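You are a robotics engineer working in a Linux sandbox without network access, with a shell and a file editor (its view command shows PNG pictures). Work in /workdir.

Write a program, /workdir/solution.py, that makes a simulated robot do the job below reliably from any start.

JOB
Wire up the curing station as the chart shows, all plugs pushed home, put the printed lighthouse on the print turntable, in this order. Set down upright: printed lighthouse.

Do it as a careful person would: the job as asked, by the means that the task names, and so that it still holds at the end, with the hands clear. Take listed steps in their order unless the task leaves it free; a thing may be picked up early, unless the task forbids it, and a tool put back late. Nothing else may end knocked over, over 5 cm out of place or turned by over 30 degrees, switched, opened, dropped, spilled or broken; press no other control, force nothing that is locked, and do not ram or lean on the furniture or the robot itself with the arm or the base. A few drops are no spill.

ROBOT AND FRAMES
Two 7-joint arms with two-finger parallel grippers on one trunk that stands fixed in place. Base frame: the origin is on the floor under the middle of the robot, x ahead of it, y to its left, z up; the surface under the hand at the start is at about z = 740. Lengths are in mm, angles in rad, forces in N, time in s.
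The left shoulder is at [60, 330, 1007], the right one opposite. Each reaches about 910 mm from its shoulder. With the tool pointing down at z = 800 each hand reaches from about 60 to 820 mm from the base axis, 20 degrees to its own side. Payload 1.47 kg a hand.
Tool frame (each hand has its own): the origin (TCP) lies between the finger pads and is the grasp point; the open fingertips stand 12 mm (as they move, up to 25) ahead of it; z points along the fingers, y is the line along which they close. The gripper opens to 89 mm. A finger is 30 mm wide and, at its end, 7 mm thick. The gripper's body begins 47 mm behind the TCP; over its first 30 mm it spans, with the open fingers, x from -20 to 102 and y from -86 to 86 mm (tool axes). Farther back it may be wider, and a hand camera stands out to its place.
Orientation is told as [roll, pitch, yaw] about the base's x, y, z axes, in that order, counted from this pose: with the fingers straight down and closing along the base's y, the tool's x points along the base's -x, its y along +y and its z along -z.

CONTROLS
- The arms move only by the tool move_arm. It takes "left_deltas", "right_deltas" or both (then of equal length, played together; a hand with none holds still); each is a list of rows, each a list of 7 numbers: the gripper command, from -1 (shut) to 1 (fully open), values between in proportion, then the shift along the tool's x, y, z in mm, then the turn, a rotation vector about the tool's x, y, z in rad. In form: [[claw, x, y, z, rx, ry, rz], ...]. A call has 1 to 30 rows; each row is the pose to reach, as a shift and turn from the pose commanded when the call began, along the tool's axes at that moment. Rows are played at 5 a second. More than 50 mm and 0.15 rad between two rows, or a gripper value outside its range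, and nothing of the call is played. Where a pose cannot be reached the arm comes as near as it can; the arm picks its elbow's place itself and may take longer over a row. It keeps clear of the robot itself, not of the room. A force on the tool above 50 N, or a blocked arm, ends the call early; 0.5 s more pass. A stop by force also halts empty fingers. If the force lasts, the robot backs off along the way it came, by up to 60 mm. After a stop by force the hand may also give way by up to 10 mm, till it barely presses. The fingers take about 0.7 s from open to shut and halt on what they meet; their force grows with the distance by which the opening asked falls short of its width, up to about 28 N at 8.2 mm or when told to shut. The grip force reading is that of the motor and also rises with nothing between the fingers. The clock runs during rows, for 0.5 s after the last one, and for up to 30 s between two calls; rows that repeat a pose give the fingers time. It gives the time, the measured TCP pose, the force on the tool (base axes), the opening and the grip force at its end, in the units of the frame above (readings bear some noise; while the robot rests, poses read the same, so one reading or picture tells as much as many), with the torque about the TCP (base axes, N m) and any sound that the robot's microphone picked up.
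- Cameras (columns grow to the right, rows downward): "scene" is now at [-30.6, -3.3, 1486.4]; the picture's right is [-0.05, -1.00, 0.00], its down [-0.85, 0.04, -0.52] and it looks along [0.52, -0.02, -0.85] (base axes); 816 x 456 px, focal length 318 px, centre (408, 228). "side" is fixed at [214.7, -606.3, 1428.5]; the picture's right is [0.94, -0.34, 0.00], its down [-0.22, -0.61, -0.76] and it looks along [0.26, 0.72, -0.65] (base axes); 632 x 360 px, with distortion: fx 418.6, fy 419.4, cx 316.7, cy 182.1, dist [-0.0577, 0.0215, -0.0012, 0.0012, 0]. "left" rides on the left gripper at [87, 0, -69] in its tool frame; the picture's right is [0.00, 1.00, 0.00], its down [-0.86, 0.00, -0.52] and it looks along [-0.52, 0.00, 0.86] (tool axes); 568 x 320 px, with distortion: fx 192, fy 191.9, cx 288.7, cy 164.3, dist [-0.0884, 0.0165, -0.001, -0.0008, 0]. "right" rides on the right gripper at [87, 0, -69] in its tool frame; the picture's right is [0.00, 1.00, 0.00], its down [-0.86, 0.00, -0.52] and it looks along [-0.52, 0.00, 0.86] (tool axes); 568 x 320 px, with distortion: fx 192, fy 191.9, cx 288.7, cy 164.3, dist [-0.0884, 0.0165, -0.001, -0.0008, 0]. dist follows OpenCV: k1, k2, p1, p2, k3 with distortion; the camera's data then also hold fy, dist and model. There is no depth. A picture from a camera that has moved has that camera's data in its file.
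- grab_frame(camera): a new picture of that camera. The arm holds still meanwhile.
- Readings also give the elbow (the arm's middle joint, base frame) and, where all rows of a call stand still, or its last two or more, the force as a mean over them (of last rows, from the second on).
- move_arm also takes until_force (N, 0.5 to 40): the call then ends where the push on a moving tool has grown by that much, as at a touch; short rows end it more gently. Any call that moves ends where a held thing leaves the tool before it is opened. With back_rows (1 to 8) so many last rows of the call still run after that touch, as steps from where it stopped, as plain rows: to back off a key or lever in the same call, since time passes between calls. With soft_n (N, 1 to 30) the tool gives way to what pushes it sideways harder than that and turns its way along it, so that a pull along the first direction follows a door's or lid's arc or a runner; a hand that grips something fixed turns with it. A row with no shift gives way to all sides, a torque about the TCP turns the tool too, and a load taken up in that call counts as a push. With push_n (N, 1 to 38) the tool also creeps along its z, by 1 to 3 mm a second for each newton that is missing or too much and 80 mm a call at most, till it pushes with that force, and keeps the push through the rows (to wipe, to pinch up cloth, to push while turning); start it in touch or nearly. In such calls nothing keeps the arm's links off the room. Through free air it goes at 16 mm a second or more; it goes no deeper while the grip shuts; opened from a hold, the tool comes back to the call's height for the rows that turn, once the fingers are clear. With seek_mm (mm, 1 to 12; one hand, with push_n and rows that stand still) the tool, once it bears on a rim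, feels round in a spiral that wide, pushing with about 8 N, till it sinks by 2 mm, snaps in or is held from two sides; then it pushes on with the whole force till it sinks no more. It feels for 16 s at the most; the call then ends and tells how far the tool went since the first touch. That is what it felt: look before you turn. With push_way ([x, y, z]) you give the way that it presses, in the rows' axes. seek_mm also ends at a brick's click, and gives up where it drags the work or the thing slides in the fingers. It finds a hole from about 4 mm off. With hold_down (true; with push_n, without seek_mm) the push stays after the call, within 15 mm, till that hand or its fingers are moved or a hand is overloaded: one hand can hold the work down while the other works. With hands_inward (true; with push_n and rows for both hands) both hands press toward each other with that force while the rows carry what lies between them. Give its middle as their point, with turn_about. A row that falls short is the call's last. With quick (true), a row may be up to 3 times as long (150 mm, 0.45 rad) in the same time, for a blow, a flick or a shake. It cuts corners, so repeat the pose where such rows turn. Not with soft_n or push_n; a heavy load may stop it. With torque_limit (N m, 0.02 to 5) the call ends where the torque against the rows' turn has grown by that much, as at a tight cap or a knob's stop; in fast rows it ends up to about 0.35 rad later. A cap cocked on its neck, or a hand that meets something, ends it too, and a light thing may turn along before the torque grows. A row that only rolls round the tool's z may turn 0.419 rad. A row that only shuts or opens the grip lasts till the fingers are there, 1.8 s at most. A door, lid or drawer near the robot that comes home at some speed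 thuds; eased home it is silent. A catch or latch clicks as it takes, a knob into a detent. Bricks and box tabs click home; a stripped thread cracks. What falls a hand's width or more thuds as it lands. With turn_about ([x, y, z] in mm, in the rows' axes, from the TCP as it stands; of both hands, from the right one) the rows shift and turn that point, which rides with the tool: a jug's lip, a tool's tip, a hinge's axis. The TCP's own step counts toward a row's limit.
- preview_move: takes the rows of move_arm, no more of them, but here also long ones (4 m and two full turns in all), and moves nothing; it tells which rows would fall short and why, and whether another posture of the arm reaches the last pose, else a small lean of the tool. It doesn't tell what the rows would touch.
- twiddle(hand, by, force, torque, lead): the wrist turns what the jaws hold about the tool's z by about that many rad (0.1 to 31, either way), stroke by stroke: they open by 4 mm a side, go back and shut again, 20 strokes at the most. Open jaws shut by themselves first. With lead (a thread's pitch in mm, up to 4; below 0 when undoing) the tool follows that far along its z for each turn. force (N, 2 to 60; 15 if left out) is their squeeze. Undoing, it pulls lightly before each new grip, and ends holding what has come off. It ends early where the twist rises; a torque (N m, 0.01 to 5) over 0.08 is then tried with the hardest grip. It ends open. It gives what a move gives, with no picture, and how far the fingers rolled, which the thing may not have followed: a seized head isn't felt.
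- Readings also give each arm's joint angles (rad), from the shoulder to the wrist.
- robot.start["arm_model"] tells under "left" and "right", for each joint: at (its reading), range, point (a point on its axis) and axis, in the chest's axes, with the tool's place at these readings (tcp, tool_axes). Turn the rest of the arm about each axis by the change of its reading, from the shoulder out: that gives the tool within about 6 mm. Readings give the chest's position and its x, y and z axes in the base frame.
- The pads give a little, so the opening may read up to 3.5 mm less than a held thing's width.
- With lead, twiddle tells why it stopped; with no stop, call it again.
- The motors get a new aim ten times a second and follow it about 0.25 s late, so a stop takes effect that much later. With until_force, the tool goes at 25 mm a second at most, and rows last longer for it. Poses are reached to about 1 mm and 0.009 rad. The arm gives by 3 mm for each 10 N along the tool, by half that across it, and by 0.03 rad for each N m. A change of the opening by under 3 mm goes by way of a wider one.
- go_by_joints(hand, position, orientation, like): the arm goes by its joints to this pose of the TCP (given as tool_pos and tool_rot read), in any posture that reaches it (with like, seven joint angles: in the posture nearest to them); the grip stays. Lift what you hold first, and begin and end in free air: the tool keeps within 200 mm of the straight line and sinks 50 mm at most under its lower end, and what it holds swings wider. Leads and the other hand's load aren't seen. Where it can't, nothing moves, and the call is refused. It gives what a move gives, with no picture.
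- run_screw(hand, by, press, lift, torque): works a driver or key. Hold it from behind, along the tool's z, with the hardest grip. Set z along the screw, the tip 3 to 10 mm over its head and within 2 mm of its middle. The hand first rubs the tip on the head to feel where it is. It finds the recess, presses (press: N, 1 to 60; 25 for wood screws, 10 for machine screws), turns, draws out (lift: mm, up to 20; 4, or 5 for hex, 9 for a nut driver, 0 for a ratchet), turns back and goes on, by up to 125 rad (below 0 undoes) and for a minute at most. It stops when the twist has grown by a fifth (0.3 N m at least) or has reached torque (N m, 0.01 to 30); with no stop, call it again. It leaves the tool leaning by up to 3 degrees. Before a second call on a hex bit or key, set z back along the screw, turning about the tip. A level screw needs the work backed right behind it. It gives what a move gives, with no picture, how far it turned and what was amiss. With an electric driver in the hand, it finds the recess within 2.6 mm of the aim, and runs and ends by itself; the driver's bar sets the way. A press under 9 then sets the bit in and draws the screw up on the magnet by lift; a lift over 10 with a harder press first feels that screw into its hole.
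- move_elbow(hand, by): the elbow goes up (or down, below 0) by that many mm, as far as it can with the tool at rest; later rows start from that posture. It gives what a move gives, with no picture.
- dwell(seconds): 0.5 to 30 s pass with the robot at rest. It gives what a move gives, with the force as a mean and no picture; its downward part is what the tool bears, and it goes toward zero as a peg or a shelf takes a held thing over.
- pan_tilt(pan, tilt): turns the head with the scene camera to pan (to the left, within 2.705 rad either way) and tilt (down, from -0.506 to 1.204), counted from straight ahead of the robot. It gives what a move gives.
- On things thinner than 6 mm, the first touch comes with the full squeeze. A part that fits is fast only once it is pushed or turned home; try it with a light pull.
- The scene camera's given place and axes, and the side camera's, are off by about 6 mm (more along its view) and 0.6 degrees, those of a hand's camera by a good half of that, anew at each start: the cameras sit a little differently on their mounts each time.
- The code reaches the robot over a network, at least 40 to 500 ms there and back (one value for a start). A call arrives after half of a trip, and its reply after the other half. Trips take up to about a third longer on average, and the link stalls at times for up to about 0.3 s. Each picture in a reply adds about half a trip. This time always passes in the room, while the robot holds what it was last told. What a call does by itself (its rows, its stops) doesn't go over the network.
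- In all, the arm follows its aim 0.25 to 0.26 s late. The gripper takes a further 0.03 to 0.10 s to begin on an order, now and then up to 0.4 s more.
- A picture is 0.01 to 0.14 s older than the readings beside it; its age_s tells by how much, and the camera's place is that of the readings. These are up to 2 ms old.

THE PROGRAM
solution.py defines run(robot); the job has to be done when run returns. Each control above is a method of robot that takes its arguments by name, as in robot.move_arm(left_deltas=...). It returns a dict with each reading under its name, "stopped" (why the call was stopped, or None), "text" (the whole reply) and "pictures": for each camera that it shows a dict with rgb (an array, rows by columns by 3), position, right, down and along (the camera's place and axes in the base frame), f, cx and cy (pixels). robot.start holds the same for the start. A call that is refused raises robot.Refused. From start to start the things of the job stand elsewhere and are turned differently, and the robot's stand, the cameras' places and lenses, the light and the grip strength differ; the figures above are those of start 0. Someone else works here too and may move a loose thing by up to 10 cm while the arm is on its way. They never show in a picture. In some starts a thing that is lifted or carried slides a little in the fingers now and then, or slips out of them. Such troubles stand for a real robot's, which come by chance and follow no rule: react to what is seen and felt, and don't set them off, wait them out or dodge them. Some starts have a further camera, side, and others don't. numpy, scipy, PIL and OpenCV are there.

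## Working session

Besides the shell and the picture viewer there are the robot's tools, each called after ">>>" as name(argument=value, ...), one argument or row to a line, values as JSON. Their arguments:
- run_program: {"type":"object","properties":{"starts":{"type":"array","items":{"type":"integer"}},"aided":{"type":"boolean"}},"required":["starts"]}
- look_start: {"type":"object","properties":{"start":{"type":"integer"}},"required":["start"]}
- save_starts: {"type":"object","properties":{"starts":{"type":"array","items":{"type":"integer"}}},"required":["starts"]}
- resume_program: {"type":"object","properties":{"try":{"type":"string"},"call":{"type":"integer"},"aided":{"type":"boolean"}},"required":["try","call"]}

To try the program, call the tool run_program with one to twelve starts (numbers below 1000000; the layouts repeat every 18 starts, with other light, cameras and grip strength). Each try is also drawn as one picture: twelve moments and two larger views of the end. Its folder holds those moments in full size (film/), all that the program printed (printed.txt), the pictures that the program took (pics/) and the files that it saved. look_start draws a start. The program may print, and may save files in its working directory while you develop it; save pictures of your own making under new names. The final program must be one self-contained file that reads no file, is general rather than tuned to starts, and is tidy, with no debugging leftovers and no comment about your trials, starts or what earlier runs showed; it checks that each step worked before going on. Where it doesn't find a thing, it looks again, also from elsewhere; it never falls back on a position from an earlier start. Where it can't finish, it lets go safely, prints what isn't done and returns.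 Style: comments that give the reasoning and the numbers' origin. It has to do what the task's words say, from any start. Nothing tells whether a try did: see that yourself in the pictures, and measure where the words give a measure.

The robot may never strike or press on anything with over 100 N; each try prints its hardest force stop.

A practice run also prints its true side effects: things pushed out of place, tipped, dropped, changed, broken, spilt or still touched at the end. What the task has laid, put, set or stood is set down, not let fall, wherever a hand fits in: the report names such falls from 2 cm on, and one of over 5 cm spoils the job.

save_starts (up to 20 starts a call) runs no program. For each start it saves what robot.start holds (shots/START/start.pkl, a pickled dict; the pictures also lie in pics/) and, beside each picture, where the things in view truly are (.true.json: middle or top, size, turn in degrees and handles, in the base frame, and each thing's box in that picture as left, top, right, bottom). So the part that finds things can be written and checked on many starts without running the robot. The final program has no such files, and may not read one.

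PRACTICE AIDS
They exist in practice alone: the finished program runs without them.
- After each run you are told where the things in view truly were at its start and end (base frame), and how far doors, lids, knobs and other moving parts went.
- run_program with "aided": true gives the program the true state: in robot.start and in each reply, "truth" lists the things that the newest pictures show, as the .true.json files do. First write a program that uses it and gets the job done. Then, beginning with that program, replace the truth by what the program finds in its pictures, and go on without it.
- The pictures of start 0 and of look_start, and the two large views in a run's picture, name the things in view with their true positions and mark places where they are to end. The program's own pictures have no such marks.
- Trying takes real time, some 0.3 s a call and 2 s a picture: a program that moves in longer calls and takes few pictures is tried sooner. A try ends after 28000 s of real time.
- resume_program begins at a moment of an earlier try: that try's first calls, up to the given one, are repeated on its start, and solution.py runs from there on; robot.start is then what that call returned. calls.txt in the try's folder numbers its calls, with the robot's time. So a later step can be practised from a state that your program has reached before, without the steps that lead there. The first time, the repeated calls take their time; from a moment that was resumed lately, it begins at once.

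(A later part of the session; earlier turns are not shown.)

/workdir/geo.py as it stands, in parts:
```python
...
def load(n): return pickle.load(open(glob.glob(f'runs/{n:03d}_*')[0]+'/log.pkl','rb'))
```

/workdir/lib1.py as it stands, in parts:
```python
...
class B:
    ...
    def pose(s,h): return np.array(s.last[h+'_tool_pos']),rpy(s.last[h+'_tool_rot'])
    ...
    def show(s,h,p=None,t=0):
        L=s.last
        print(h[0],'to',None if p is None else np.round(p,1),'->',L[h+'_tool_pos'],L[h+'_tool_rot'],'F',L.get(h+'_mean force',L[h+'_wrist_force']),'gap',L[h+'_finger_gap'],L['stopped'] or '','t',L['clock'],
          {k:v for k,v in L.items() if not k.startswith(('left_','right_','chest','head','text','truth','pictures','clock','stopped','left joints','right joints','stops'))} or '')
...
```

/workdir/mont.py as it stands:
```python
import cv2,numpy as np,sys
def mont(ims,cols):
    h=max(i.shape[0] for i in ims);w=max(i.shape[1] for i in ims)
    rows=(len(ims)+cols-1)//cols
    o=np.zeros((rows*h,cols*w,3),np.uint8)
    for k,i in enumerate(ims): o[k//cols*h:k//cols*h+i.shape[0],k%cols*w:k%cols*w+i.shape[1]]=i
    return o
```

```bash
cd /workdir; mkdir -p old; cp -r src old/src0; cat > src/a_head.py <<'E'
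"""Wire the curing station as its chart shows, then stand the lighthouse on the turntable."""
import itertools

import cv2
import numpy as np
from scipy import ndimage
from scipy.optimize import least_squares
from scipy.spatial.transform import Rotation

# ---------------------------------------------------------------- the bench and its things (mm)
# The station's boxes are screwed down in one row.  All work is planned in the station's frame:
# origin on the bench under the middle of the timer's front, x into the boxes, y along the row.
# Sizes were measured by triangulation with the hand cameras.
BENCH_Z = 740.0                                 # in the base frame; the sockets refine it
RING_Z, PIN_Z = 35.2, 35.8                      # height of a socket's ring and of a seated plug
PORT_Y = (69.0, 23.0, -23.0, -69.0)             # timer ports 1 to 4
DEVICE_Y = (290.0, 170.0, -170.0, -290.0)       # the devices' sockets
SOCKET_Y = PORT_Y + DEVICE_Y
RING_RADIUS, HOLE_RADIUS = 11.0, 3.4

# Hue (degrees), chroma (against the white-balanced bench) and allowed hue error of each colour.
# Red and yellow get a narrow gate because the wood of the bench's edge lies between them.
COLOURS = {'red': (2, 0.68, 14), 'yellow': (48, 0.82, 11), 'green': (132, 0.35, 30),
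           'blue': (-138, 0.55, 20), 'purple': (-95, 0.30, 17)}
LEADS = ('red', 'yellow', 'green', 'blue')
HANDS = ('left', 'right')
SIDE = {'left': 1.0, 'right': -1.0}
TOOL_DOWN = np.diag([-1.0, 1.0, -1.0])          # tool axes at roll = pitch = yaw = 0
AHEAD, LEFT, UP = np.eye(3)


class Trouble(Exception):
    """A step did not work out; the caller looks again and tries anew."""


def turned(rotvec):
    return Rotation.from_rotvec(rotvec).as_matrix()


def euler(roll, pitch, yaw):
    return Rotation.from_euler('xyz', [roll, pitch, yaw]).as_matrix()


def heading(yaw):
    return np.array([np.cos(yaw), np.sin(yaw), 0.0])


def wrap(angle):
    return (angle + np.pi) % (2 * np.pi) - np.pi


def norm(vector):
    return float(np.linalg.norm(vector))


class Frame:
    """A place with three axes (the columns of a matrix)."""

    def __init__(self, place=np.zeros(3), axes=np.eye(3)):
        self.place, self.axes = np.array(place, float), axes

    def outer(self, points):
        """Points given in this frame, told in the frame that it stands in."""
        return self.place + np.asarray(points) @ self.axes.T

    def inner(self, points):
        return (np.asarray(points) - self.place) @ self.axes

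    def carry(self, frame):
        return Frame(self.outer(frame.place), self.axes @ frame.axes)

    def relate(self, frame):
        return Frame(self.inner(frame.place), self.axes.T @ frame.axes)

    def nudged(self, step):
        """This frame shifted and turned (rotation vector) along its own axes."""
        return self.carry(Frame(step[:3], turned(step[3:])))

    @property
    def yaw(self):
        return float(np.arctan2(self.axes[1, 0], self.axes[0, 0]))

    @property
    def rise(self):
        """The angle by which the x axis points above level."""
        return float(np.arcsin(np.clip(self.axes[2, 0], -1, 1)))


def level_frame(x, y, z, yaw):
    return Frame([x, y, z], euler(0.0, 0.0, yaw))


E
cat > src/b_view.py <<'E'
# ---------------------------------------------------------------- pictures
class View:
    """One picture with its camera, told in the station's frame."""

    def __init__(self, picture, station=Frame(), mount=np.zeros(6)):
        self.rgb = picture['rgb']
        u, _, v = np.linalg.svd(np.array([picture['right'], picture['down'], picture['along']]).T)
        self.given = Frame(picture['position'], u @ v)
        self.focal = np.array([picture['f'], picture.get('fy', picture['f'])], float)
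        self.centre = np.array([picture['cx'], picture['cy']], float)
        self.dist = np.array(picture.get('dist', np.zeros(5)), float)
        self._maps = {}
        self.place_in(station, mount)

    def place_in(self, station, mount=np.zeros(6)):
        """The mount (shift, rotation vector) corrects the camera's given pose."""
        self.camera = station.relate(self.given.nudged(mount))

    def project(self, points):
        """Pixels of points; those behind or far beside the camera fall off the picture."""
        local = self.camera.inner(points)
        depth = np.maximum(local[..., 2], 1e-3)
        x, y = np.clip(local[..., 0] / depth, -3, 3), np.clip(local[..., 1] / depth, -3, 3)
        k1, k2, p1, p2, k3 = self.dist
        r2 = x * x + y * y
        gain = 1 + r2 * (k1 + r2 * (k2 + r2 * k3))
        bent = np.stack([x * gain + 2 * p1 * x * y + p2 * (r2 + 2 * x * x),
                         y * gain + 2 * p2 * x * y + p1 * (r2 + 2 * y * y)], -1)
        return bent * self.focal + self.centre

    def scale_at(self, point):
        """Pixels per mm."""
        return self.focal[0] / max(self.camera.inner(point)[2], 20.0)

    def at_pixels(self, image, pixels, outside=0.0, how=cv2.INTER_LINEAR):
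        flat = pixels.reshape(-1, pixels.shape[-2], 2).astype(np.float32)
        values = cv2.remap(image, flat, None, how, borderMode=cv2.BORDER_CONSTANT, borderValue=(outside,) * 3)
        return values.reshape(pixels.shape[:-1] + image.shape[2:])

    def at_points(self, image, points, outside=0.0, how=cv2.INTER_LINEAR):
        return self.at_pixels(image, self.project(points), outside, how)

    @property
    def balanced(self):
        """The picture scaled so that its grey parts (bench, boxes, wall) are about (1, 1, 1)."""
        if 'balanced' not in self._maps:
            rgb = self.rgb.astype(np.float32)
            pixels = rgb[::3, ::3].reshape(-1, 3)
            pixels = pixels[pixels.max(1) > 0.5 * np.percentile(pixels.max(1), 80)]
            white = np.median(pixels, 0)
            for spread in (0.2, 0.08):
                scaled = pixels / white
                white = np.median(pixels[np.ptp(scaled, axis=1) < spread * scaled.max(1)], 0)
            self._maps['balanced'] = rgb / white
        return self._maps['balanced']

    def colour(self, name):
        """How much of each pixel has this colour: about 1 on a lit plug, 0 on grey and black."""
        if name not in self._maps:
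            hue, full, gate = COLOURS[name]
            r, g, b = np.moveaxis(self.balanced, -1, 0)
            along = ((r - (g + b) / 2) + 0.866j * (g - b)) * np.exp(-1j * np.radians(hue))
            # Faint pixels have a noisy hue, so the gate has a little room of its own there.
            excess = np.abs(along.imag) - np.tan(np.radians(gate)) * along.real - 0.02
            share = np.maximum(along.real, 0) / full * np.clip(1 - excess / 0.04, 0, 1)
            self._maps[name] = share.astype(np.float32)
        return self._maps[name]

    def hidden(self, name):
        """1 where a thing of this colour could be hidden: by the black fingers or another colour."""
        if ('hidden', name) not in self._maps:
            others = np.max([self.colour(other) for other in COLOURS if other != name], 0)
            cover = (others > 0.3) | (self.balanced.max(2) < 0.3)
            cover = ndimage.binary_dilation(cover, np.ones((3, 3))) & (self.colour(name) < 0.5)
            self._maps['hidden', name] = cover.astype(np.float32)
        return self._maps['hidden', name]


def grid(origin, row_axis, rows, column_axis, columns):
    """Points origin + row * row_axis + column * column_axis, as an array of rows by columns."""
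    return (np.asarray(origin, float) + np.asarray(rows)[:, None, None] * np.asarray(row_axis)
            + np.asarray(columns)[None, :, None] * np.asarray(column_axis))


def peak_of(scores):
    """Row, column (to a fraction of a cell) and height of the highest score."""
    row, column = np.unravel_index(np.argmax(scores), scores.shape)
    place = [float(row), float(column)]
    for axis, (index, line) in enumerate(((row, scores[:, column]), (column, scores[row]))):
        if 0 < index < len(line) - 1:
            before, here, after = line[index - 1:index + 2]
            place[axis] += 0.5 * (before - after) / min(before - 2 * here + after, -1e-9)
    return place[0], place[1], float(scores[row, column])


E
cat > src/c_station.py <<'E'
# ---------------------------------------------------------------- the station and its chart
def ring_at(y):
    return np.array([0.0, y, RING_Z])


def find_station(view):
    """The station's frame, roughly, from its four coloured socket rings in a scene picture."""
    step = 3.0
    view.place_in(Frame())
    xs, ys = np.arange(350.0, 900.0, step), np.arange(-750.0, 750.0, step)
    points = grid((BENCH_Z + RING_Z) * UP, AHEAD, xs, LEFT, ys)
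    spots = []
    for name in LEADS:
        top = view.at_points(view.colour(name), points)
        spots.append(cv2.GaussianBlur(top, None, 1.5) - 2 * cv2.GaussianBlur(top, None, 7.0))
    spots = ndimage.maximum_filter(np.array(spots), (1, 3, 3))
    best = (0.0, None)
    for yaw in np.radians(np.arange(-12.0, 12.5, 0.5)):
        slots = np.array([np.roll(spots, (round(y * np.sin(yaw) / step), round(-y * np.cos(yaw) / step)), (1, 2))
                          for y in DEVICE_Y]).clip(0, 0.6)
        # Each slot holds a ring and each colour fills a slot; the weakest of them counts most.
        both = np.concatenate([slots.max(0), slots.max(1)])
        row, column, score = peak_of(cv2.GaussianBlur(both.min(0) + 0.2 * both.mean(0), None, 1.0))
        if score > best[0]:
            best = (score, level_frame(xs[0] + step * row, ys[0] + step * column, BENCH_Z, yaw))
    if best[0] < 0.2:
        raise Trouble('the station is not in sight')
    view.place_in(best[1])
    return best[1]


def read_chart(view):
    """The leads' colours in the order of the chart's rows, which is that of ports 1 to 4."""
    step = 2.0
    # The chart leans behind the boxes; on an upright plane near it each lead is a long level bar.
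    points = grid(150.0 * AHEAD, UP, np.arange(310.0, -10.0, -step), LEFT, np.arange(-330.0, 330.0, step))
    rows = {}
    for name in LEADS:
        drawn = ndimage.maximum_filter(view.at_points(view.colour(name), points), (5, 1))
        bar = ndimage.percentile_filter(drawn, 10, (1, 45))
        row, _, strength = peak_of(cv2.GaussianBlur(bar, None, 2.0))
        if strength < 0.2:
            raise Trouble(f'the chart\'s {name} row is not in sight')
        rows[name] = row * step
    if np.diff(sorted(rows.values())).min() < 20.0:
        raise Trouble('the chart\'s rows cannot be told apart')
    return sorted(LEADS, key=rows.get)


def ring_match(view, depth, low_y, high_y, reach):
    """Likeness to a socket (dark hole, mid-tone ring, white face) over the plane x = depth."""
    step, half = 0.5, 29
    radius = np.hypot(*np.mgrid[-half:half + 1, -half:half + 1]) * step
    pattern = np.clip(radius - HOLE_RADIUS + 0.5, 0, 1) + np.clip(radius - RING_RADIUS + 0.5, 0, 1)
    margin = reach + half * step
    zs, ys = RING_Z + np.arange(-margin, margin + step, step), np.arange(low_y - margin, high_y + margin + step, step)
    front = view.at_points(view.balanced.min(2), grid(depth * AHEAD, UP, zs, LEFT, ys), how=cv2.INTER_CUBIC)
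    return cv2.matchTemplate(front, pattern.astype(np.float32), cv2.TM_CCOEFF_NORMED), zs[half:-half], ys[half:-half]


def shift_station(view, station):
    """The rough station moved so that its eight sockets fall on the rings in a hand's picture."""
    view.place_in(station)
    shifts = np.arange(-36.0, 37.0)
    best = (0.0, None)
    for depth in shifts[::6]:
        scores, _, ys = ring_match(view, depth, min(SOCKET_Y) + shifts[0], max(SOCKET_Y) + shifts[-1], 12.0)
        line = ndimage.maximum_filter1d(np.maximum(scores.max(0) - 0.6, 0), 9)
        total = ndimage.gaussian_filter1d(sum(np.interp(shifts + y, ys, line) for y in SOCKET_Y), 2)
        if total.max() > best[0]:
            best = (total.max(), station.carry(Frame([depth, shifts[total.argmax()], 0.0])))
    if best[0] < 1.0:
        raise Trouble('the sockets are not in sight')
    return best[1]


def rings_seen(view, reach=14.0):
    """Where on the plane of the fronts each socket shows that is clear in the picture."""
    found = {}
    for y in SOCKET_Y:
        scores, zs, ys = ring_match(view, 0.0, y, y, reach)
        row, column, score = peak_of(scores)
        if score > 0.88:
            found[y] = np.array([0.0, np.interp(column, range(len(ys)), ys), np.interp(row, range(len(zs)), zs)])
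    return found


def calibrate(views, station):
    """The station's frame and the camera's mount that agree with all sightings by one hand.

    A hand camera's given pose is some mm off.  Views with the hand turned and leaned differently
    tell that error from the station's place.  Each arm gets its own frame, which takes up the
    errors of that arm.
    """
    sightings = []
    for view in views:
        view.place_in(station)
        found = rings_seen(view)
        if found:
            sightings.append((view, [ring_at(y) for y in found], view.project(list(found.values()))))
    if sum(len(rings) for _, rings, _ in sightings) < 12:
        raise Trouble('too few sockets were seen')
    spread = np.array([4.0] * 3 + [0.007] * 3)      # the stated mounting error, mm and rad

    def misses(x):
        for view in views:
            view.place_in(level_frame(*x[:4]), x[4:] * spread)
        parts = [(view.project(rings) - pixels).ravel() for view, rings, pixels in sightings]
        return np.concatenate(parts + [0.15 * x[4:]])

    start = np.concatenate([station.place, [station.yaw], np.zeros(6)])
    best = least_squares(misses, start, x_scale='jac', loss='soft_l1', f_scale=0.3).x
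    if np.median(np.abs(misses(best))) > 0.4:       # px; a right match leaves about 0.1
        raise Trouble('the sightings of the sockets disagree')
    return level_frame(*best[:4]), best[4:] * spread


def ring_colours(views):
    """Which device socket belongs to each lead: its ring has the lead's colour."""
    angles = np.linspace(0, 2 * np.pi, 16, endpoint=False)[:, None]
    points = np.array([ring_at(y) + 7.5 * (np.cos(angles) * UP + np.sin(angles) * LEFT) for y in DEVICE_Y])
    devices = {}
    for name in LEADS:
        shares = np.max([np.median(v.at_points(v.colour(name), points), 1) for v in views], 0)
        if shares.max() < 0.4:
            raise Trouble(f'no device has a {name} socket')
        devices[name] = DEVICE_Y[int(shares.argmax())]
    return devices


E
cat > src/d_shapes.py <<'E'
# ---------------------------------------------------------------- shapes fitted to pictures
def rounded_box(half, radius):
    """Points whose hull is a box with rounded edges."""
    ways = [way for way in itertools.product((0, 1), repeat=3) if any(way)]
    corner = np.array([np.array(half) - radius + radius * np.array(way) / norm(way) for way in ways])
    return np.concatenate([corner * signs for signs in itertools.product((-1, 1), repeat=3)])


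def turned_part(*profile):
    """Points whose hull is a solid of revolution about x, from pairs of x and radius."""
    angles = np.linspace(0, 2 * np.pi, 14, endpoint=False)
    return np.array([[x, radius * np.cos(a), radius * np.sin(a)] for x, radius in profile for a in angles])


class Shape:
    """Convex parts in a thing's own frame.  A tail is drawn, but its surroundings are not judged."""

    def __init__(self, parts, tail=()):
        self.parts, self.drawn = list(parts), list(parts) + list(tail)


# A plug's frame: origin in the middle of its body, x towards the pin.  Behind the body come the
# tapered strain relief and the cable.  The grey pin does not show against the bench.
PLUG_HALF_LENGTH, PLUG_HALF_WIDTH, PIN_TIP = 13.0, 7.0, 24.0
PLUG = Shape([rounded_box((PLUG_HALF_LENGTH, PLUG_HALF_WIDTH, PLUG_HALF_WIDTH), 2.0),
              turned_part((-13.0, 4.0), (-24.0, 2.5))], [turned_part((-24.0, 1.8), (-40.0, 1.8))])


def depth_inside(view, parts, frame, pixels):
    """How many px each pixel lies inside the outline of the parts (below 0: outside)."""
    depths = []
    for part in parts:
        corners = view.project(frame.outer(part))
        corners = corners[cv2.convexHull(corners.astype(np.float32), returnPoints=False).ravel()]
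        edges = np.roll(corners, -1, 0) - corners
        normals = edges[:, ::-1] * (-1, 1) / np.maximum(np.linalg.norm(edges, axis=1), 1e-9)[:, None]
        depths.append((pixels @ normals.T - (corners * normals).sum(1)).min(1))
    return np.max(depths, 0)


class Patch:
    """The pixels of a view on and around a thing, without those where it may be hidden."""

    def __init__(self, view, colour, shape, frame, margin):
        self.view, self.shape = view, shape
        self.scale = view.scale_at(frame.place)
        reach = margin * self.scale + 1.0
        corners = view.project(frame.outer(np.concatenate(shape.parts)))
        size = np.array(view.rgb.shape[1::-1])
        low = np.clip(corners.min(0) - reach, 0, size).astype(int)
        high = np.clip(corners.max(0) + reach + 1, 0, size).astype(int)
        pixels = np.mgrid[low[0]:high[0], low[1]:high[1]].reshape(2, -1).T
        pixels = pixels[view.hidden(colour)[pixels[:, 1], pixels[:, 0]] == 0]
        self.pixels = pixels[depth_inside(view, shape.parts, frame, pixels) > -reach]
        self.seen = view.colour(colour)[self.pixels[:, 1], self.pixels[:, 0]]
        # Shaded faces have about 0.6 of the lit faces' colour and must count in full.
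        lit = np.percentile(self.seen, 92) if len(self.seen) else 1.0
        self.seen = np.minimum(self.seen / (0.65 * np.clip(lit, 0.5, 1.1)), 1.0)
        self.area = cv2.contourArea(cv2.convexHull(corners.astype(np.float32)))

    def drawn(self, frame):
        depth = depth_inside(self.view, self.shape.drawn, frame, self.pixels)
        return 0.5 + 0.5 * np.tanh((depth + 0.2) / 1.1)     # the lens blurs edges by about 1 px


def likeness(views, colour, shape, frame):
    """Near 1 where the shape is filled with the colour and has none around it in the worst view."""
    scores = []
    for view in views:
        patch = Patch(view, colour, shape, frame, 4.0)
        drawn = patch.drawn(frame)
        if drawn.sum() > 0.3 * patch.area > 0:
            inside, outside = np.maximum(drawn - 0.5, 0), np.maximum(0.2 - drawn, 0)
            scores.append(inside @ patch.seen / (inside.sum() + 1e-9) - 0.7 * outside @ patch.seen / (outside.sum() + 1e-9))
    return float(min(scores, default=0.0))


def fit_shape(views, colour, shape, start, spread, margins=(6.0, 3.5)):
    """The frame near start whose outline fits the views best.

    spread tells how far it may shift (mm) and turn (rad) along its own axes; 0 holds it.
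    """
    free = np.diag(np.array(spread, float))[np.array(spread) > 0]
    found = np.zeros(len(free))
    for margin in margins:
        patches = [Patch(view, colour, shape, start.nudged(found @ free), margin) for view in views]

        def misses(x):
            trial = start.nudged(x @ free)
            return np.concatenate([patch.drawn(trial) - patch.seen for patch in patches] + [0.7 * x])

        # An offset keeps the solver's steps and its first trust region from shrinking near zero.
        found = least_squares(lambda x: misses(x - 1.0), found + 1.0, diff_step=0.01, xtol=2e-3, ftol=1e-3,
                              max_nfev=20).x - 1.0
    return start.nudged(found @ free)


E
cat > dev.py <<'E'
import glob,pickle,json,time,os,sys
exec(compile(''.join(open(f).read() for f in sorted(glob.glob('/workdir/src/*.py'))),'SRC','exec'))
np.set_printoptions(suppress=True,precision=2,linewidth=170)
from mont import mont
def ld(n): return pickle.load(open(sorted(glob.glob(f'/workdir/runs/{n}'))[-1]+'/log.pkl','rb'))
def outline(view,shape,frame,im,sc,off=(0,0),col=(0,255,255)):
    for part in shape.parts:
        c=view.project(frame.outer(part)); h=cv2.convexHull(c.astype(np.float32)).reshape(-1,2)
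        cv2.polylines(im,[np.round(((h-off)+.5)*sc*16-8).astype(np.int32)],True,col,1,cv2.LINE_AA,4)
def crop(view,shape,frame,half=40,sc=4,others=()):
    c=np.round(view.project(frame.place)).astype(int)-half
    big=cv2.copyMakeBorder(view.rgb[:,:,::-1],400,400,400,400,0)
    c=np.clip(c,-390,[800,600])
    im=cv2.resize(big[c[1]+400:c[1]+400+2*half,c[0]+400:c[0]+400+2*half],None,fx=sc,fy=sc,interpolation=cv2.INTER_CUBIC)
    for o in others: outline(view,shape,o,im,sc,c,(255,0,255))
    outline(view,shape,frame,im,sc,c); return np.ascontiguousarray(im[::-1,::-1])
E
cat > t.py <<'E'
from dev import *
for run in ('005_start0','005_start7'):
    L=ld(run); v=View(L[0]['pic']); st=find_station(v); print(st.place,st.yaw,read_chart(v))
    fr={};mo={};al=[]
    for h in HANDS:
        vs=[View(l['pic']) for l in L if l['tag']=='cal' and l['cam']==h]
        s1=shift_station(vs[0],st); fr[h],mo[h]=calibrate(vs,s1); print(h,fr[h].place,fr[h].yaw,mo[h]); al+=vs
    print(ring_colours(al))
    ims=[]
    cols=['blue']*2+['green']*2+['red']*2+['yellow']*2; k=-1
    for i,l in enumerate(L):
        if l['tag']=='find': k+=1
        if l['tag'] in('hover','near','down','shut','before'):
            h=l['cam']; v=View(l['pic'],fr[h],mo[h]); c=cols[k]
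            tp=np.array(l['read'][h+'_tool_pos'])
            T=[t for t in l['truth'] if t['name']==c+' plug']
            if not T: continue
            t=min(T,key=lambda t:norm((t['centre']-tp)[:2]))
            tr=fr[h].relate(level_frame(*t['centre'],np.radians(t['yaw']+90)))
            t0=time.time()
            g=tr.nudged(np.array([2,-2,0,0,0,.1]))
            f=fit_shape([v],c,PLUG,g,(8,8,.3,0,0.0,.3))
            d=tr.relate(f)
            print(i,l['tag'],c,t['centre'],t['tilt'],d.place,round(np.degrees(d.yaw),1),round(likeness([v],c,PLUG,f),2),round(time.time()-t0,2))
            ims.append(crop(v,PLUG,f,40,2.4))
    cv2.imwrite(f'v/{run}.png',mont(ims,10))
E
python3 t.py
```

```text
[582.73  10.77 740.  ] -0.008726646259971648 ['red', 'green', 'blue', 'yellow']
left [582.59  16.58 739.93] 0.0016958328907172716 [ 4.89  3.88 -0.39 -0.    0.   -0.01]
right [583.98  15.1  740.04] 7.960941130489368e-05 [ 2.44  3.28  6.31 -0.    0.01  0.  ]
{'red': 290.0, 'yellow': -290.0, 'green': -170.0, 'blue': 170.0}
10 hover blue [465.0, 269.0, 747.0] 90 [-0.44  1.63  0.04] -0.0 0.94 0.22
11 near blue [465.0, 269.0, 747.0] 90 [-0.54  1.65 -0.01] -0.1 0.94 0.3
12 down blue [465.0, 269.0, 747.0] 90 [-0.98  1.96 -0.34] -0.1 0.92 0.36
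13 shut blue [465.0, 268.0, 747.0] 90 [-1.19  1.42  0.05] -0.5 0.9 0.28
14 before blue [552.0, 186.0, 777.0] 90 [1.8  0.96 0.11] 11.8 0.37 0.14
17 hover blue [524.0, 205.0, 747.0] 90 [-0.4   1.17  0.14] -0.4 0.85 0.16
18 near blue [526.0, 206.0, 747.0] 90 [-1.11  0.78  0.09] -0.1 0.83 0.22
19 down blue [526.0, 209.0, 747.0] 90 [-2.26  1.24  0.13] -0.7 0.79 0.28
20 shut blue [527.0, 213.0, 747.0] 91 [-5.97  2.08 -0.04] 0.0 0.79 0.22
21 before blue [566.0, 186.0, 774.0] 95 [-0.87  0.72  0.26] 8.1 0.83 0.45
24 hover green [509.0, -210.0, 747.0] 90 [0.25 0.46 0.04] -0.0 0.95 0.22
25 near green [509.0, -210.0, 747.0] 90 [ 0.07  0.52 -0.11] 0.2 0.94 0.21
26 down green [509.0, -210.0, 747.0] 90 [-0.57  0.54 -0.16] 0.2 0.91 0.27
27 shut green [509.0, -211.0, 747.0] 91 [0.11 0.59 0.07] 0.2 0.87 0.21
28 before green [553.0, -155.0, 776.0] 90 [0.25 0.81 0.06] 1.4 0.0 0.19
31 hover green [513.0, -129.0, 747.0] 90 [1.13 0.15 0.02] -0.4 0.96 0.18
32 near green [513.0, -129.0, 747.0] 90 [ 0.99  0.28 -0.03] -0.2 0.97 0.22
33 down green [517.0, -126.0, 747.0] 90 [ 0.97  0.2  -0.12] -0.5 0.95 0.23
34 shut green [517.0, -128.0, 747.0] 91 [1.43 0.51 0.14] -0.7 0.94 0.2
35 before green [557.0, 37.0, 776.0] 91 [1.42 0.72 0.19] 0.5 0.95 0.21
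38 hover red [391.0, 28.0, 747.0] 90 [0.05 0.9  0.03] 0.5 0.97 0.16
39 near red [391.0, 28.0, 747.0] 90 [-0.31  1.6  -0.04] 0.7 0.97 0.2
40 down red [391.0, 28.0, 747.0] 90 [-0.52  1.42 -0.36] 0.6 0.94 0.23
41 shut red [391.0, 27.0, 747.0] 91 [-0.74  1.21  0.05] -0.3 0.93 0.33
42 before red [552.0, 304.0, 777.0] 91 [-0.76  1.13  0.56] 22.0 0.69 0.22
45 hover red [394.0, -34.0, 747.0] 90 [-0.82  1.26 -0.02] 0.6 0.95 0.17
46 near red [394.0, -34.0, 747.0] 90 [-1.27  1.55 -0.02] 0.5 0.96 0.19
47 down red [389.0, -28.0, 747.0] 90 [-1.75  1.57  0.01] 2.0 0.94 0.22
48 shut red [392.0, -25.0, 747.0] 90 [-0.84  1.53 -0.05] -0.0 0.88 0.22
49 before red [544.0, 84.0, 776.0] 90 [-0.25  1.83  0.15] 0.3 0.96 0.27
52 hover yellow [532.0, -94.0, 747.0] 90 [0.7  0.93 0.02] -0.8 0.96 0.16
53 near yellow [532.0, -94.0, 747.0] 90 [ 0.85  1.31 -0.03] -0.3 0.97 0.2
54 down yellow [532.0, -94.0, 747.0] 90 [ 0.54  1.16 -0.13] -0.5 0.95 0.24
55 shut yellow [531.0, -94.0, 747.0] 90 [1.28 1.55 0.05] 0.2 0.88 0.25
56 before yellow [552.0, -274.0, 776.0] 90 [1.84 0.1  0.6 ] 0.1 0.6 0.21
59 hover yellow [558.0, -34.0, 747.0] 90 [ 0.84 -0.03  0.02] 0.4 0.97 0.16
60 near yellow [558.0, -34.0, 747.0] 90 [ 0.62 -0.34 -0.07] -0.4 0.96 0.22
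61 down yellow [558.0, -34.0, 747.0] 90 [ 0.52 -0.08 -0.14] -0.4 0.92 0.28
62 shut yellow [559.0, -35.0, 747.0] 90 [-0.57  0.59 -0.09] -0.1 0.88 0.2
63 before yellow [553.0, -54.0, 777.0] 90 [ 0.95 -0.14 -0.12] -1.3 0.89 0.28
[536.02 -20.76 740.  ] 0.008726646259971648 ['red', 'green', 'blue', 'yellow']
left [532.58 -33.49 739.95] 0.0013263973709620573 [-0.87 -3.73  1.49 -0.01  0.    0.  ]
right [533.81 -35.08 740.04] -0.00030635626469868407 [ 1.81  3.79 -3.08 -0.    0.    0.  ]
{'red': 290.0, 'yellow': -290.0, 'green': -170.0, 'blue': 170.0}
10 hover blue [434.0, 211.0, 747.0] 90 [-0.58  1.89  0.02] -0.4 0.91 0.19
11 near blue [434.0, 211.0, 747.0] 90 [-0.4   1.83 -0.08] -0.3 0.91 0.23
12 down blue [434.0, 211.0, 747.0] 90 [-0.69  2.1  -0.24] 0.2 0.91 0.28
13 shut blue [434.0, 212.0, 747.0] 89 [-2.49  0.97 -0.01] -0.0 0.8 0.22
14 before blue [504.0, 135.0, 776.0] 89 [-0.69  1.02  0.36] 12.8 0.48 0.14
17 hover blue [471.0, 158.0, 748.0] 88 [-2.72  1.54  0.16] 0.1 0.79 0.22
18 near blue [471.0, 158.0, 747.0] 90 [-1.93  1.25  0.33] -1.3 0.82 0.28
19 down blue [471.0, 158.0, 747.0] 90 [-3.77  1.28  0.39] 0.3 0.75 0.34
20 shut blue [475.0, 154.0, 747.0] 90 [-5.46  0.15  0.21] -4.2 0.68 0.35
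21 before blue [516.0, 135.0, 774.0] 95 [0.19 1.45 0.22] 8.8 0.8 0.44
24 hover green [407.0, -262.0, 747.0] 90 [0.45 0.34 0.03] -0.6 0.94 0.18
25 near green [407.0, -262.0, 747.0] 90 [-0.2   0.24 -0.17] -0.4 0.92 0.18
26 down green [407.0, -262.0, 747.0] 90 [-0.45  0.39 -0.25] -0.4 0.9 0.21
27 shut green [406.0, -261.0, 747.0] 90 [-0.35  0.45  0.05] 1.4 0.9 0.16
28 before green [504.0, -205.0, 776.0] 90 [0.06 0.57 0.12] 0.2 0.92 0.17
31 hover green [423.0, -152.0, 747.0] 90 [-0.06 -0.18  0.03] 0.2 0.95 0.14
32 near green [423.0, -152.0, 747.0] 90 [ 0.11  0.38 -0.07] 0.5 0.94 0.17
33 down green [423.0, -152.0, 747.0] 90 [-0.05  0.24 -0.14] 0.6 0.93 0.18
34 shut green [423.0, -151.0, 747.0] 90 [-0.08 -0.1  -0.01] 0.7 0.0 0.16
35 before green [423.0, -151.0, 747.0] 90 [ 0.18  0.6  -0.14] 1.3 0.95 0.25
38 hover red [473.0, 91.0, 747.0] 90 [-1.05  1.56  0.03] -0.4 0.94 0.17
39 near red [473.0, 91.0, 747.0] 90 [-0.75  1.69 -0.04] 0.2 0.94 0.23
40 down red [473.0, 91.0, 747.0] 90 [-0.8   1.73 -0.16] 0.5 0.92 0.26
41 shut red [474.0, 92.0, 747.0] 90 [-1.07  0.89  0.19] 0.9 0.85 0.21
42 before red [504.0, 255.0, 776.0] 90 [-0.56  1.29  0.25] 1.6 0.81 0.23
45 hover red [428.0, 89.0, 747.0] 89 [-0.    1.13 -0.  ] -0.2 0.95 0.22
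46 near red [428.0, 89.0, 747.0] 89 [-0.18  1.04 -0.06] 0.3 0.95 0.22
47 down red [428.0, 89.0, 747.0] 89 [-0.92  1.29 -0.21] 0.3 0.92 0.24
48 shut red [429.0, 89.0, 747.0] 89 [-1.46  0.78 -0.01] 0.2 0.79 0.21
49 before red [503.0, 34.0, 776.0] 88 [-0.1  1.5 -0. ] -0.5 0.92 0.32
52 hover yellow [421.0, -126.0, 747.0] 90 [0.9  0.37 0.05] -0.6 0.96 0.15
53 near yellow [421.0, -126.0, 747.0] 90 [0.57 0.7  0.08] -0.8 0.97 0.19
54 down yellow [421.0, -126.0, 747.0] 90 [0.83 0.4  0.04] -0.6 0.96 0.23
55 shut yellow [421.0, -126.0, 747.0] 90 [0.38 0.13 0.01] -0.6 0.0 0.17
56 before yellow [421.0, -126.0, 747.0] 90 [ 2.6  -2.31  0.  ] 7.5 0.0 0.11
59 hover yellow [460.0, -72.0, 747.0] 90 [ 0.46 -0.18  0.03] 0.3 0.96 0.17
60 near yellow [460.0, -72.0, 747.0] 90 [ 0.66 -0.05  0.09] 0.3 0.96 0.19
61 down yellow [460.0, -72.0, 747.0] 90 [ 0.4  -0.23 -0.08] 0.5 0.96 0.3
62 shut yellow [460.0, -72.0, 747.0] 90 [0.68 0.81 0.19] 0.5 0.91 0.29
63 before yellow [504.0, -105.0, 776.0] 90 [-0.05  0.65  0.05] -0.1 0.91 0.28
```

View /workdir/v/005_start7.png

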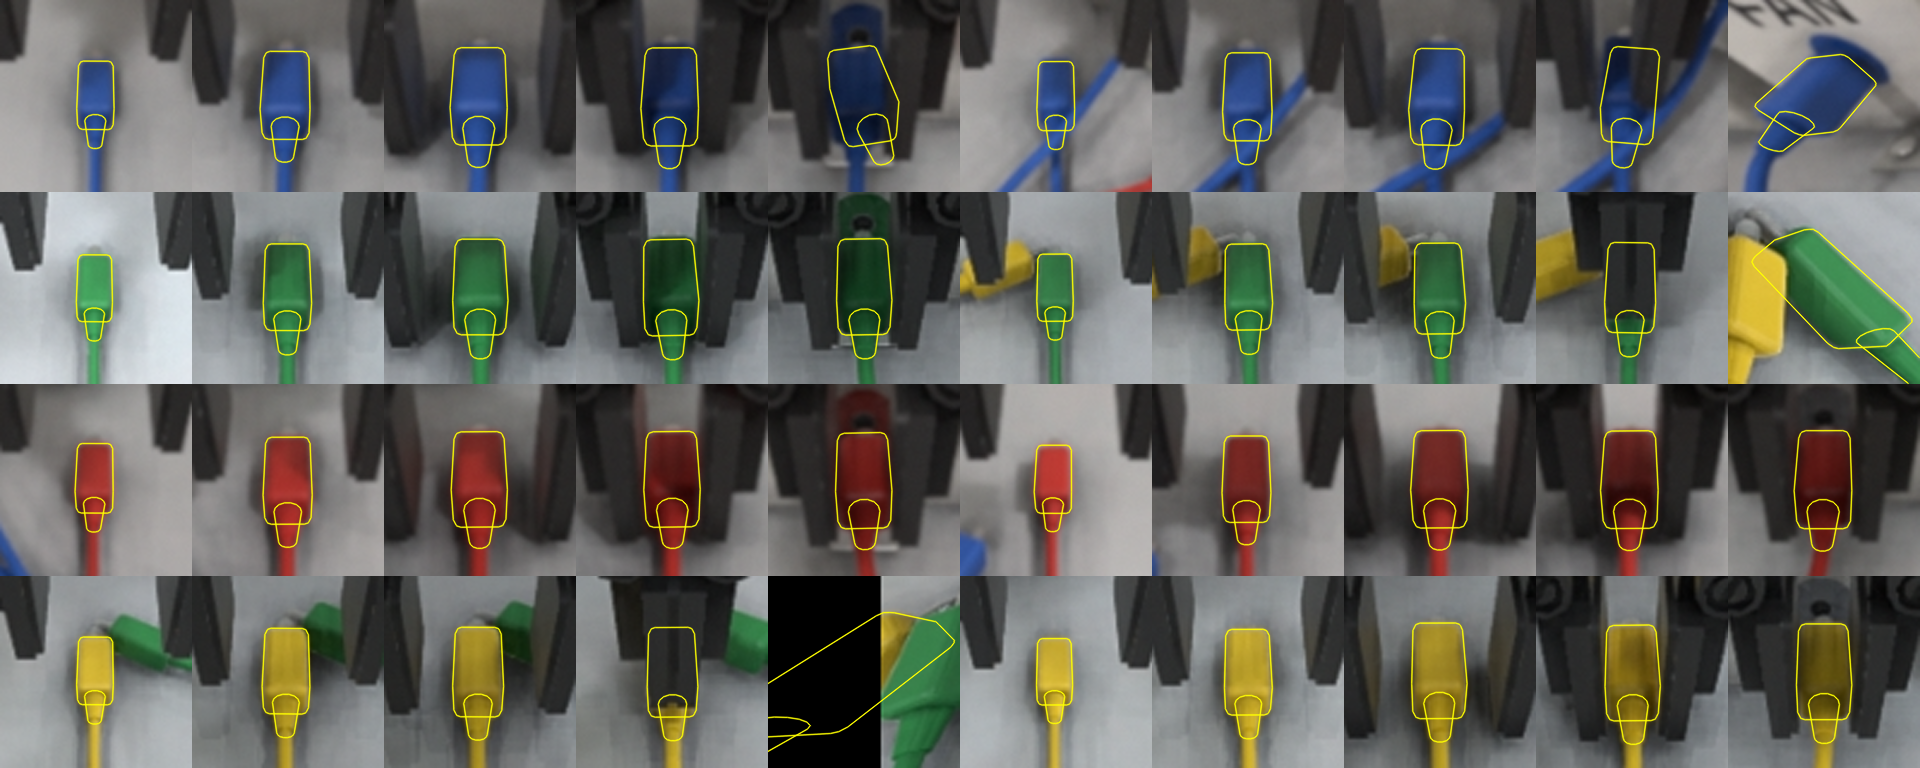

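```bash
cd /workdir; python3 - <<'E'
from dev import *
ims=[]
for run in ('003_start0','004_start0','005_start0','005_start7'):
    L=ld(run)
    best=[]
    for i,l in enumerate(L):
        if l['cam'] in HANDS:
            T=[t for t in (l['truth'] or []) if 'lighthouse' in t['name']]
            if T:
                v=View(l['pic']); c=np.array(T[0]['centre']); px=v.project(c)
                if 30<px[0]<538 and 30<px[1]<290: best.append((-v.scale_at(c),i,v,c))
    best.sort(key=lambda b:b[0])
    for s,i,v,c in best[:2]:
        print(run,i,s,c,v.camera.place)
        # rectify on upright plane facing the camera
        d=c-v.camera.place; d[2]=0; d/=norm(d); side=np.cross(UP,d)
        ray=c-v.camera.place; ray/=norm(ray); up=np.cross(ray,side)
        print('  elevation',np.degrees(np.arcsin(-ray[2])))
        P=grid(c,up,np.arange(45,-45,-.2),side,np.arange(30,-30,-.2))
        ims.append(v.at_points(v.rgb,P,how=cv2.INTER_CUBIC)[:,:,::-1])
cv2.imwrite('v/s.png',mont(ims,4))
E
```

```text
003_start0 12 -1.3248366700626053 [326. 312. 770.] [202.  310.1 864.3]
  elevation 37.249162935118385
003_start0 11 -1.1455432852991425 [326. 312. 770.] [239.4 311.3 913.5]
  elevation 58.88884927569154
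005_start7 43 -2.662135922435455 [415. 328. 770.] [419.9 254.5 860.4]
  elevation 50.82485918512328
005_start7 42 -2.429850549726599 [415. 328. 770.] [403.3 254.7 858.7]
  elevation 50.07598910229734
```

View /workdir/v/s.png

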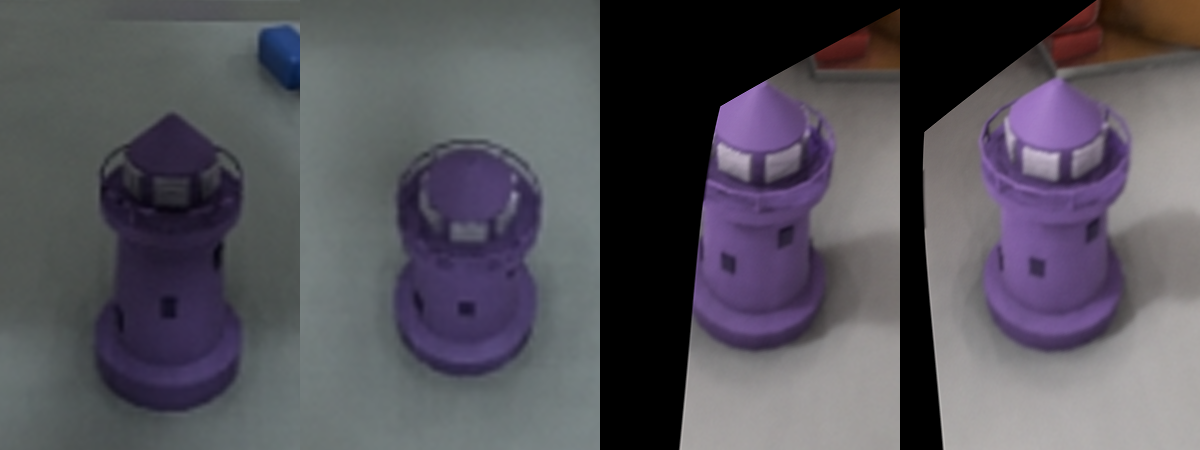

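```bash
cd /workdir; python3 - <<'E'
import re
s=open('src/b_view.py').read()
old=s[s.index("    def hidden(self, name):"):s.index("def grid(")]
new='''    def hidden(self, name):
        """1 where a thing of this colour would not show.

        That is behind the black fingers or another colour, and before a device's coloured ring.
        """
        if ('hidden', name) not in self._maps:
            others = np.max([self.colour(other) for other in COLOURS if other != name], 0)
            cover = (others > 0.3) | ((self.balanced.max(2) < 0.3) & (self.colour(name) < 0.1))
            cover = (ndimage.binary_dilation(cover, np.ones((3, 3))) & (self.colour(name) < 0.5)).astype(np.float32)
            for y in DEVICE_Y:
                self.paint(cover, ring_at(y) + turned_part((0.0, RING_RADIUS + 1.5)), 1.0)
            self._maps['hidden', name] = cover
        return self._maps['hidden', name]

    def paint(self, image, points, value):
        """Fills the outline of the points' hull, and one more pixel around it."""
        if self.camera.inner(points)[:, 2].min() > 20.0:
            outline = cv2.convexHull(np.round(self.project(points)).astype(np.int32))
            cv2.fillConvexPoly(image, outline, value)
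            cv2.polylines(image, [outline], True, value, 2)


'''
s=s.replace(old,new); open('src/b_view.py','w').write(s)
s=open('src/d_shapes.py').read()
old=s[s.index("        self.seen = view.colour(colour)[self"):s.index("        self.area =")]
new='''        rows, columns = self.pixels[:, 1], self.pixels[:, 0]
        amount = view.colour(colour)[rows, columns]
        purity = amount / np.maximum(view.balanced[rows, columns].max(1), 0.15)
        lit, pure = np.percentile([amount, purity], 92, axis=1) if len(amount) else (1.0, 1.0)
        # Side faces have about 0.6 of the lit faces' colour; in deep shade only its purity is left.
        self.seen = np.maximum(amount / (0.65 * np.clip(lit, 0.5, 1.1)), (purity / max(pure, 0.8) - 0.5) / 0.35).clip(0, 1)
'''
s=s.replace(old,new)
s=s.replace('''def depth_inside(''','''# The lighthouse's frame: origin under its base, x up its axis.  Base, tower, gallery and roof.
TOWER = Shape([turned_part((0.0, 16.0), (6.0, 16.0)), turned_part((6.0, 12.0), (36.0, 9.5)),
               turned_part((35.0, 10.0), (39.0, 13.0), (43.0, 13.0)), turned_part((50.0, 9.0), (60.0, 0.5))])
UPRIGHT = euler(0.0, -np.pi / 2, 0.0)


def depth_inside(''')
open('src/d_shapes.py','w').write(s)
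E
python3 t.py | grep -E 'shut|before|down' | head -48
cat > t2.py <<'E'
from dev import *
ims=[]
for run,idx in (('005_start7',[10,11,17,42,43,14]),('005_start0',[10,11,1,42])):
    L=ld(run); v=View(L[0]['pic']); st=find_station(v)
    h='left'; vs=[View(l['pic']) for l in L if l['tag']=='cal' and l['cam']==h]
    fr,mo=calibrate(vs,shift_station(vs[0],st))
    for i in idx:
        l=L[i]; T=[t for t in l['truth'] if 'lighthouse' in t['name']]
        if not T: continue
        v=View(l['pic'],fr,mo); c=fr.inner(np.array(T[0]['centre'])+[-.9,1.5,-30])
        f=fit_shape([v],'purple',TOWER,Frame(c,UPRIGHT),(0,8,8,0,0,0))
        print(run,i,c,f.place-c,likeness([v],'purple',TOWER,f))
        g=Frame(f.outer([30,0,0]),f.axes)
        sh=Shape([p-[30,0,0] for p in TOWER.parts])
        ims.append(crop(v,sh,g,50,3.5))
L=ld('003_start0')
for i in (11,12):
    l=L[i]; v=View(l['pic']); c=np.array([326,312,740.])
    f=fit_shape([v],'purple',TOWER,Frame(c,UPRIGHT),(0,8,8,0,0,0)); print(f.place-c,likeness([v],'purple',TOWER,f))
    ims.append(crop(v,sh,Frame(f.outer([30,0,0]),f.axes),50,3.5))
cv2.imwrite('v/s.png',mont(ims,4))
E
python3 t2.py
```

```text
12 down blue [465.0, 269.0, 747.0] 90 [-1.    1.96 -0.33] -0.1 0.93 0.28
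13 shut blue [465.0, 268.0, 747.0] 90 [-1.07  1.45  0.07] -0.4 0.9 0.24
14 before blue [552.0, 186.0, 777.0] 90 [0.04 1.39 0.15] 0.1 0.9 0.36
19 down blue [526.0, 209.0, 747.0] 90 [-2.1   1.21  0.15] -0.6 0.83 0.25
20 shut blue [527.0, 213.0, 747.0] 91 [-6.    2.05 -0.04] -0.0 0.78 0.2
21 before blue [566.0, 186.0, 774.0] 95 [-1.69  1.29 -0.11] 8.9 0.96 0.16
26 down green [509.0, -210.0, 747.0] 90 [-0.43  0.54 -0.22] 0.3 0.91 0.24
27 shut green [509.0, -211.0, 747.0] 91 [0.14 0.49 0.19] 0.0 0.86 0.21
28 before green [553.0, -155.0, 776.0] 90 [ 0.33 -0.11 -0.03] -0.6 0.87 0.2
33 down green [517.0, -126.0, 747.0] 90 [ 1.09  0.18 -0.16] -0.4 0.95 0.22
34 shut green [517.0, -128.0, 747.0] 91 [1.2  0.46 0.23] -0.5 0.92 0.21
35 before green [557.0, 37.0, 776.0] 91 [1.34 0.5  0.27] 0.1 0.91 0.28
40 down red [391.0, 28.0, 747.0] 90 [-0.66  1.41 -0.32] 0.6 0.95 0.27
41 shut red [391.0, 27.0, 747.0] 91 [-0.81  1.18  0.08] -0.3 0.93 0.32
42 before red [552.0, 304.0, 777.0] 91 [-4.93  2.28  0.31] 29.9 0.67 0.29
47 down red [389.0, -28.0, 747.0] 90 [-1.73  1.28  0.  ] 1.1 0.94 0.23
48 shut red [392.0, -25.0, 747.0] 90 [-0.83  1.44 -0.04] -0.3 0.92 0.28
49 before red [544.0, 84.0, 776.0] 90 [-0.26  1.8   0.18] 0.2 0.97 0.24
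54 down yellow [532.0, -94.0, 747.0] 90 [ 0.37  1.15 -0.09] -0.6 0.96 0.25
55 shut yellow [531.0, -94.0, 747.0] 90 [0.85 1.59 0.22] 0.0 0.91 0.26
56 before yellow [552.0, -274.0, 776.0] 90 [ 0.08 -0.16  0.02] -0.4 0.92 0.26
61 down yellow [558.0, -34.0, 747.0] 90 [ 0.46  0.15 -0.17] 0.2 0.94 0.26
62 shut yellow [559.0, -35.0, 747.0] 90 [-0.52  0.55 -0.05] -0.1 0.93 0.23
63 before yellow [553.0, -54.0, 777.0] 90 [ 0.8  -0.28  0.03] -1.6 0.94 0.28
12 down blue [434.0, 211.0, 747.0] 90 [-0.86  2.08 -0.2 ] 0.2 0.92 0.31
13 shut blue [434.0, 212.0, 747.0] 89 [-2.19  0.97 -0.02] 0.1 0.88 0.23
14 before blue [504.0, 135.0, 776.0] 89 [-5.54  4.8   0.15] 39.7 0.68 0.38
19 down blue [471.0, 158.0, 747.0] 90 [-3.77  1.32  0.38] 0.2 0.77 0.45
20 shut blue [475.0, 154.0, 747.0] 90 [-4.71  0.63  0.38] -2.5 0.72 0.41
21 before blue [516.0, 135.0, 774.0] 95 [-1.01  2.26 -0.27] 10.3 0.94 0.22
26 down green [407.0, -262.0, 747.0] 90 [-0.43  0.42 -0.26] -0.3 0.9 0.26
27 shut green [406.0, -261.0, 747.0] 90 [-0.25 -0.51  0.03] -0.7 0.89 0.19
28 before green [504.0, -205.0, 776.0] 90 [ 0.24  0.39 -0.06] -0.2 0.91 0.19
33 down green [423.0, -152.0, 747.0] 90 [-0.04  0.21 -0.15] 0.5 0.93 0.18
34 shut green [423.0, -151.0, 747.0] 90 [-0.1  -0.1  -0.02] 0.7 0.0 0.17
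35 before green [423.0, -151.0, 747.0] 90 [ 0.18  0.62 -0.13] 1.3 0.96 0.24
40 down red [473.0, 91.0, 747.0] 90 [-1.13  1.75 -0.07] 0.2 0.93 0.25
41 shut red [474.0, 92.0, 747.0] 90 [-1.55  1.02  0.35] 0.8 0.88 0.21
42 before red [504.0, 255.0, 776.0] 90 [-1.28  1.42  0.06] 1.9 0.91 0.2
47 down red [428.0, 89.0, 747.0] 89 [-1.07  1.29 -0.17] 0.1 0.94 0.24
48 shut red [429.0, 89.0, 747.0] 89 [-1.51  0.91  0.04] 0.4 0.88 0.23
49 before red [503.0, 34.0, 776.0] 88 [-0.15  1.6   0.04] -0.3 0.92 0.26
54 down yellow [421.0, -126.0, 747.0] 90 [0.68 0.44 0.07] -0.6 0.96 0.21
55 shut yellow [421.0, -126.0, 747.0] 90 [0.27 0.09 0.01] -0.7 0.0 0.23
56 before yellow [421.0, -126.0, 747.0] 90 [ 2.6  -2.31  0.  ] 7.5 0.0 0.15
61 down yellow [460.0, -72.0, 747.0] 90 [ 0.18 -0.21 -0.02] 0.3 0.96 0.21
62 shut yellow [460.0, -72.0, 747.0] 90 [0.27 0.81 0.36] 0.3 0.92 0.21
63 before yellow [504.0, -105.0, 776.0] 90 [-0.01  0.23  0.04] -1.0 0.93 0.2
005_start7 10 [-118.    363.15    0.05] [-0.21  0.97  0.  ] 0.9047454637619377
005_start7 11 [-118.    363.15    0.05] [-0.01  1.37  0.  ] 0.9407332845498257
005_start7 17 [-118.    363.15    0.05] [-0.21  1.37  0.  ] 0.9322914263642649
005_start7 42 [-118.    363.15    0.05] [ 0.06  0.72 -0.  ] 0.8361954634891516
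005_start7 43 [-118.    363.15    0.05] [ 0.62  0.65 -0.  ] 0.8391277908719444
005_start7 14 [-118.    363.15    0.05] [0. 0. 0.] 0.0
005_start0 10 [-256.99  297.36    0.07] [-0.16  0.88  0.  ] 0.8677194212574347
005_start0 11 [-256.99  297.36    0.07] [ 0.38  0.55 -0.  ] 0.0
005_start0 1 [-256.99  297.36    0.07] [0. 0. 0.] 0.0
005_start0 42 [-256.99  297.36    0.07] [0. 0. 0.] 0.0
[-4.39 -3.63  0.  ] 0.8790037576019818
[-6.73 -4.    0.  ] 0.8952563634792955
```

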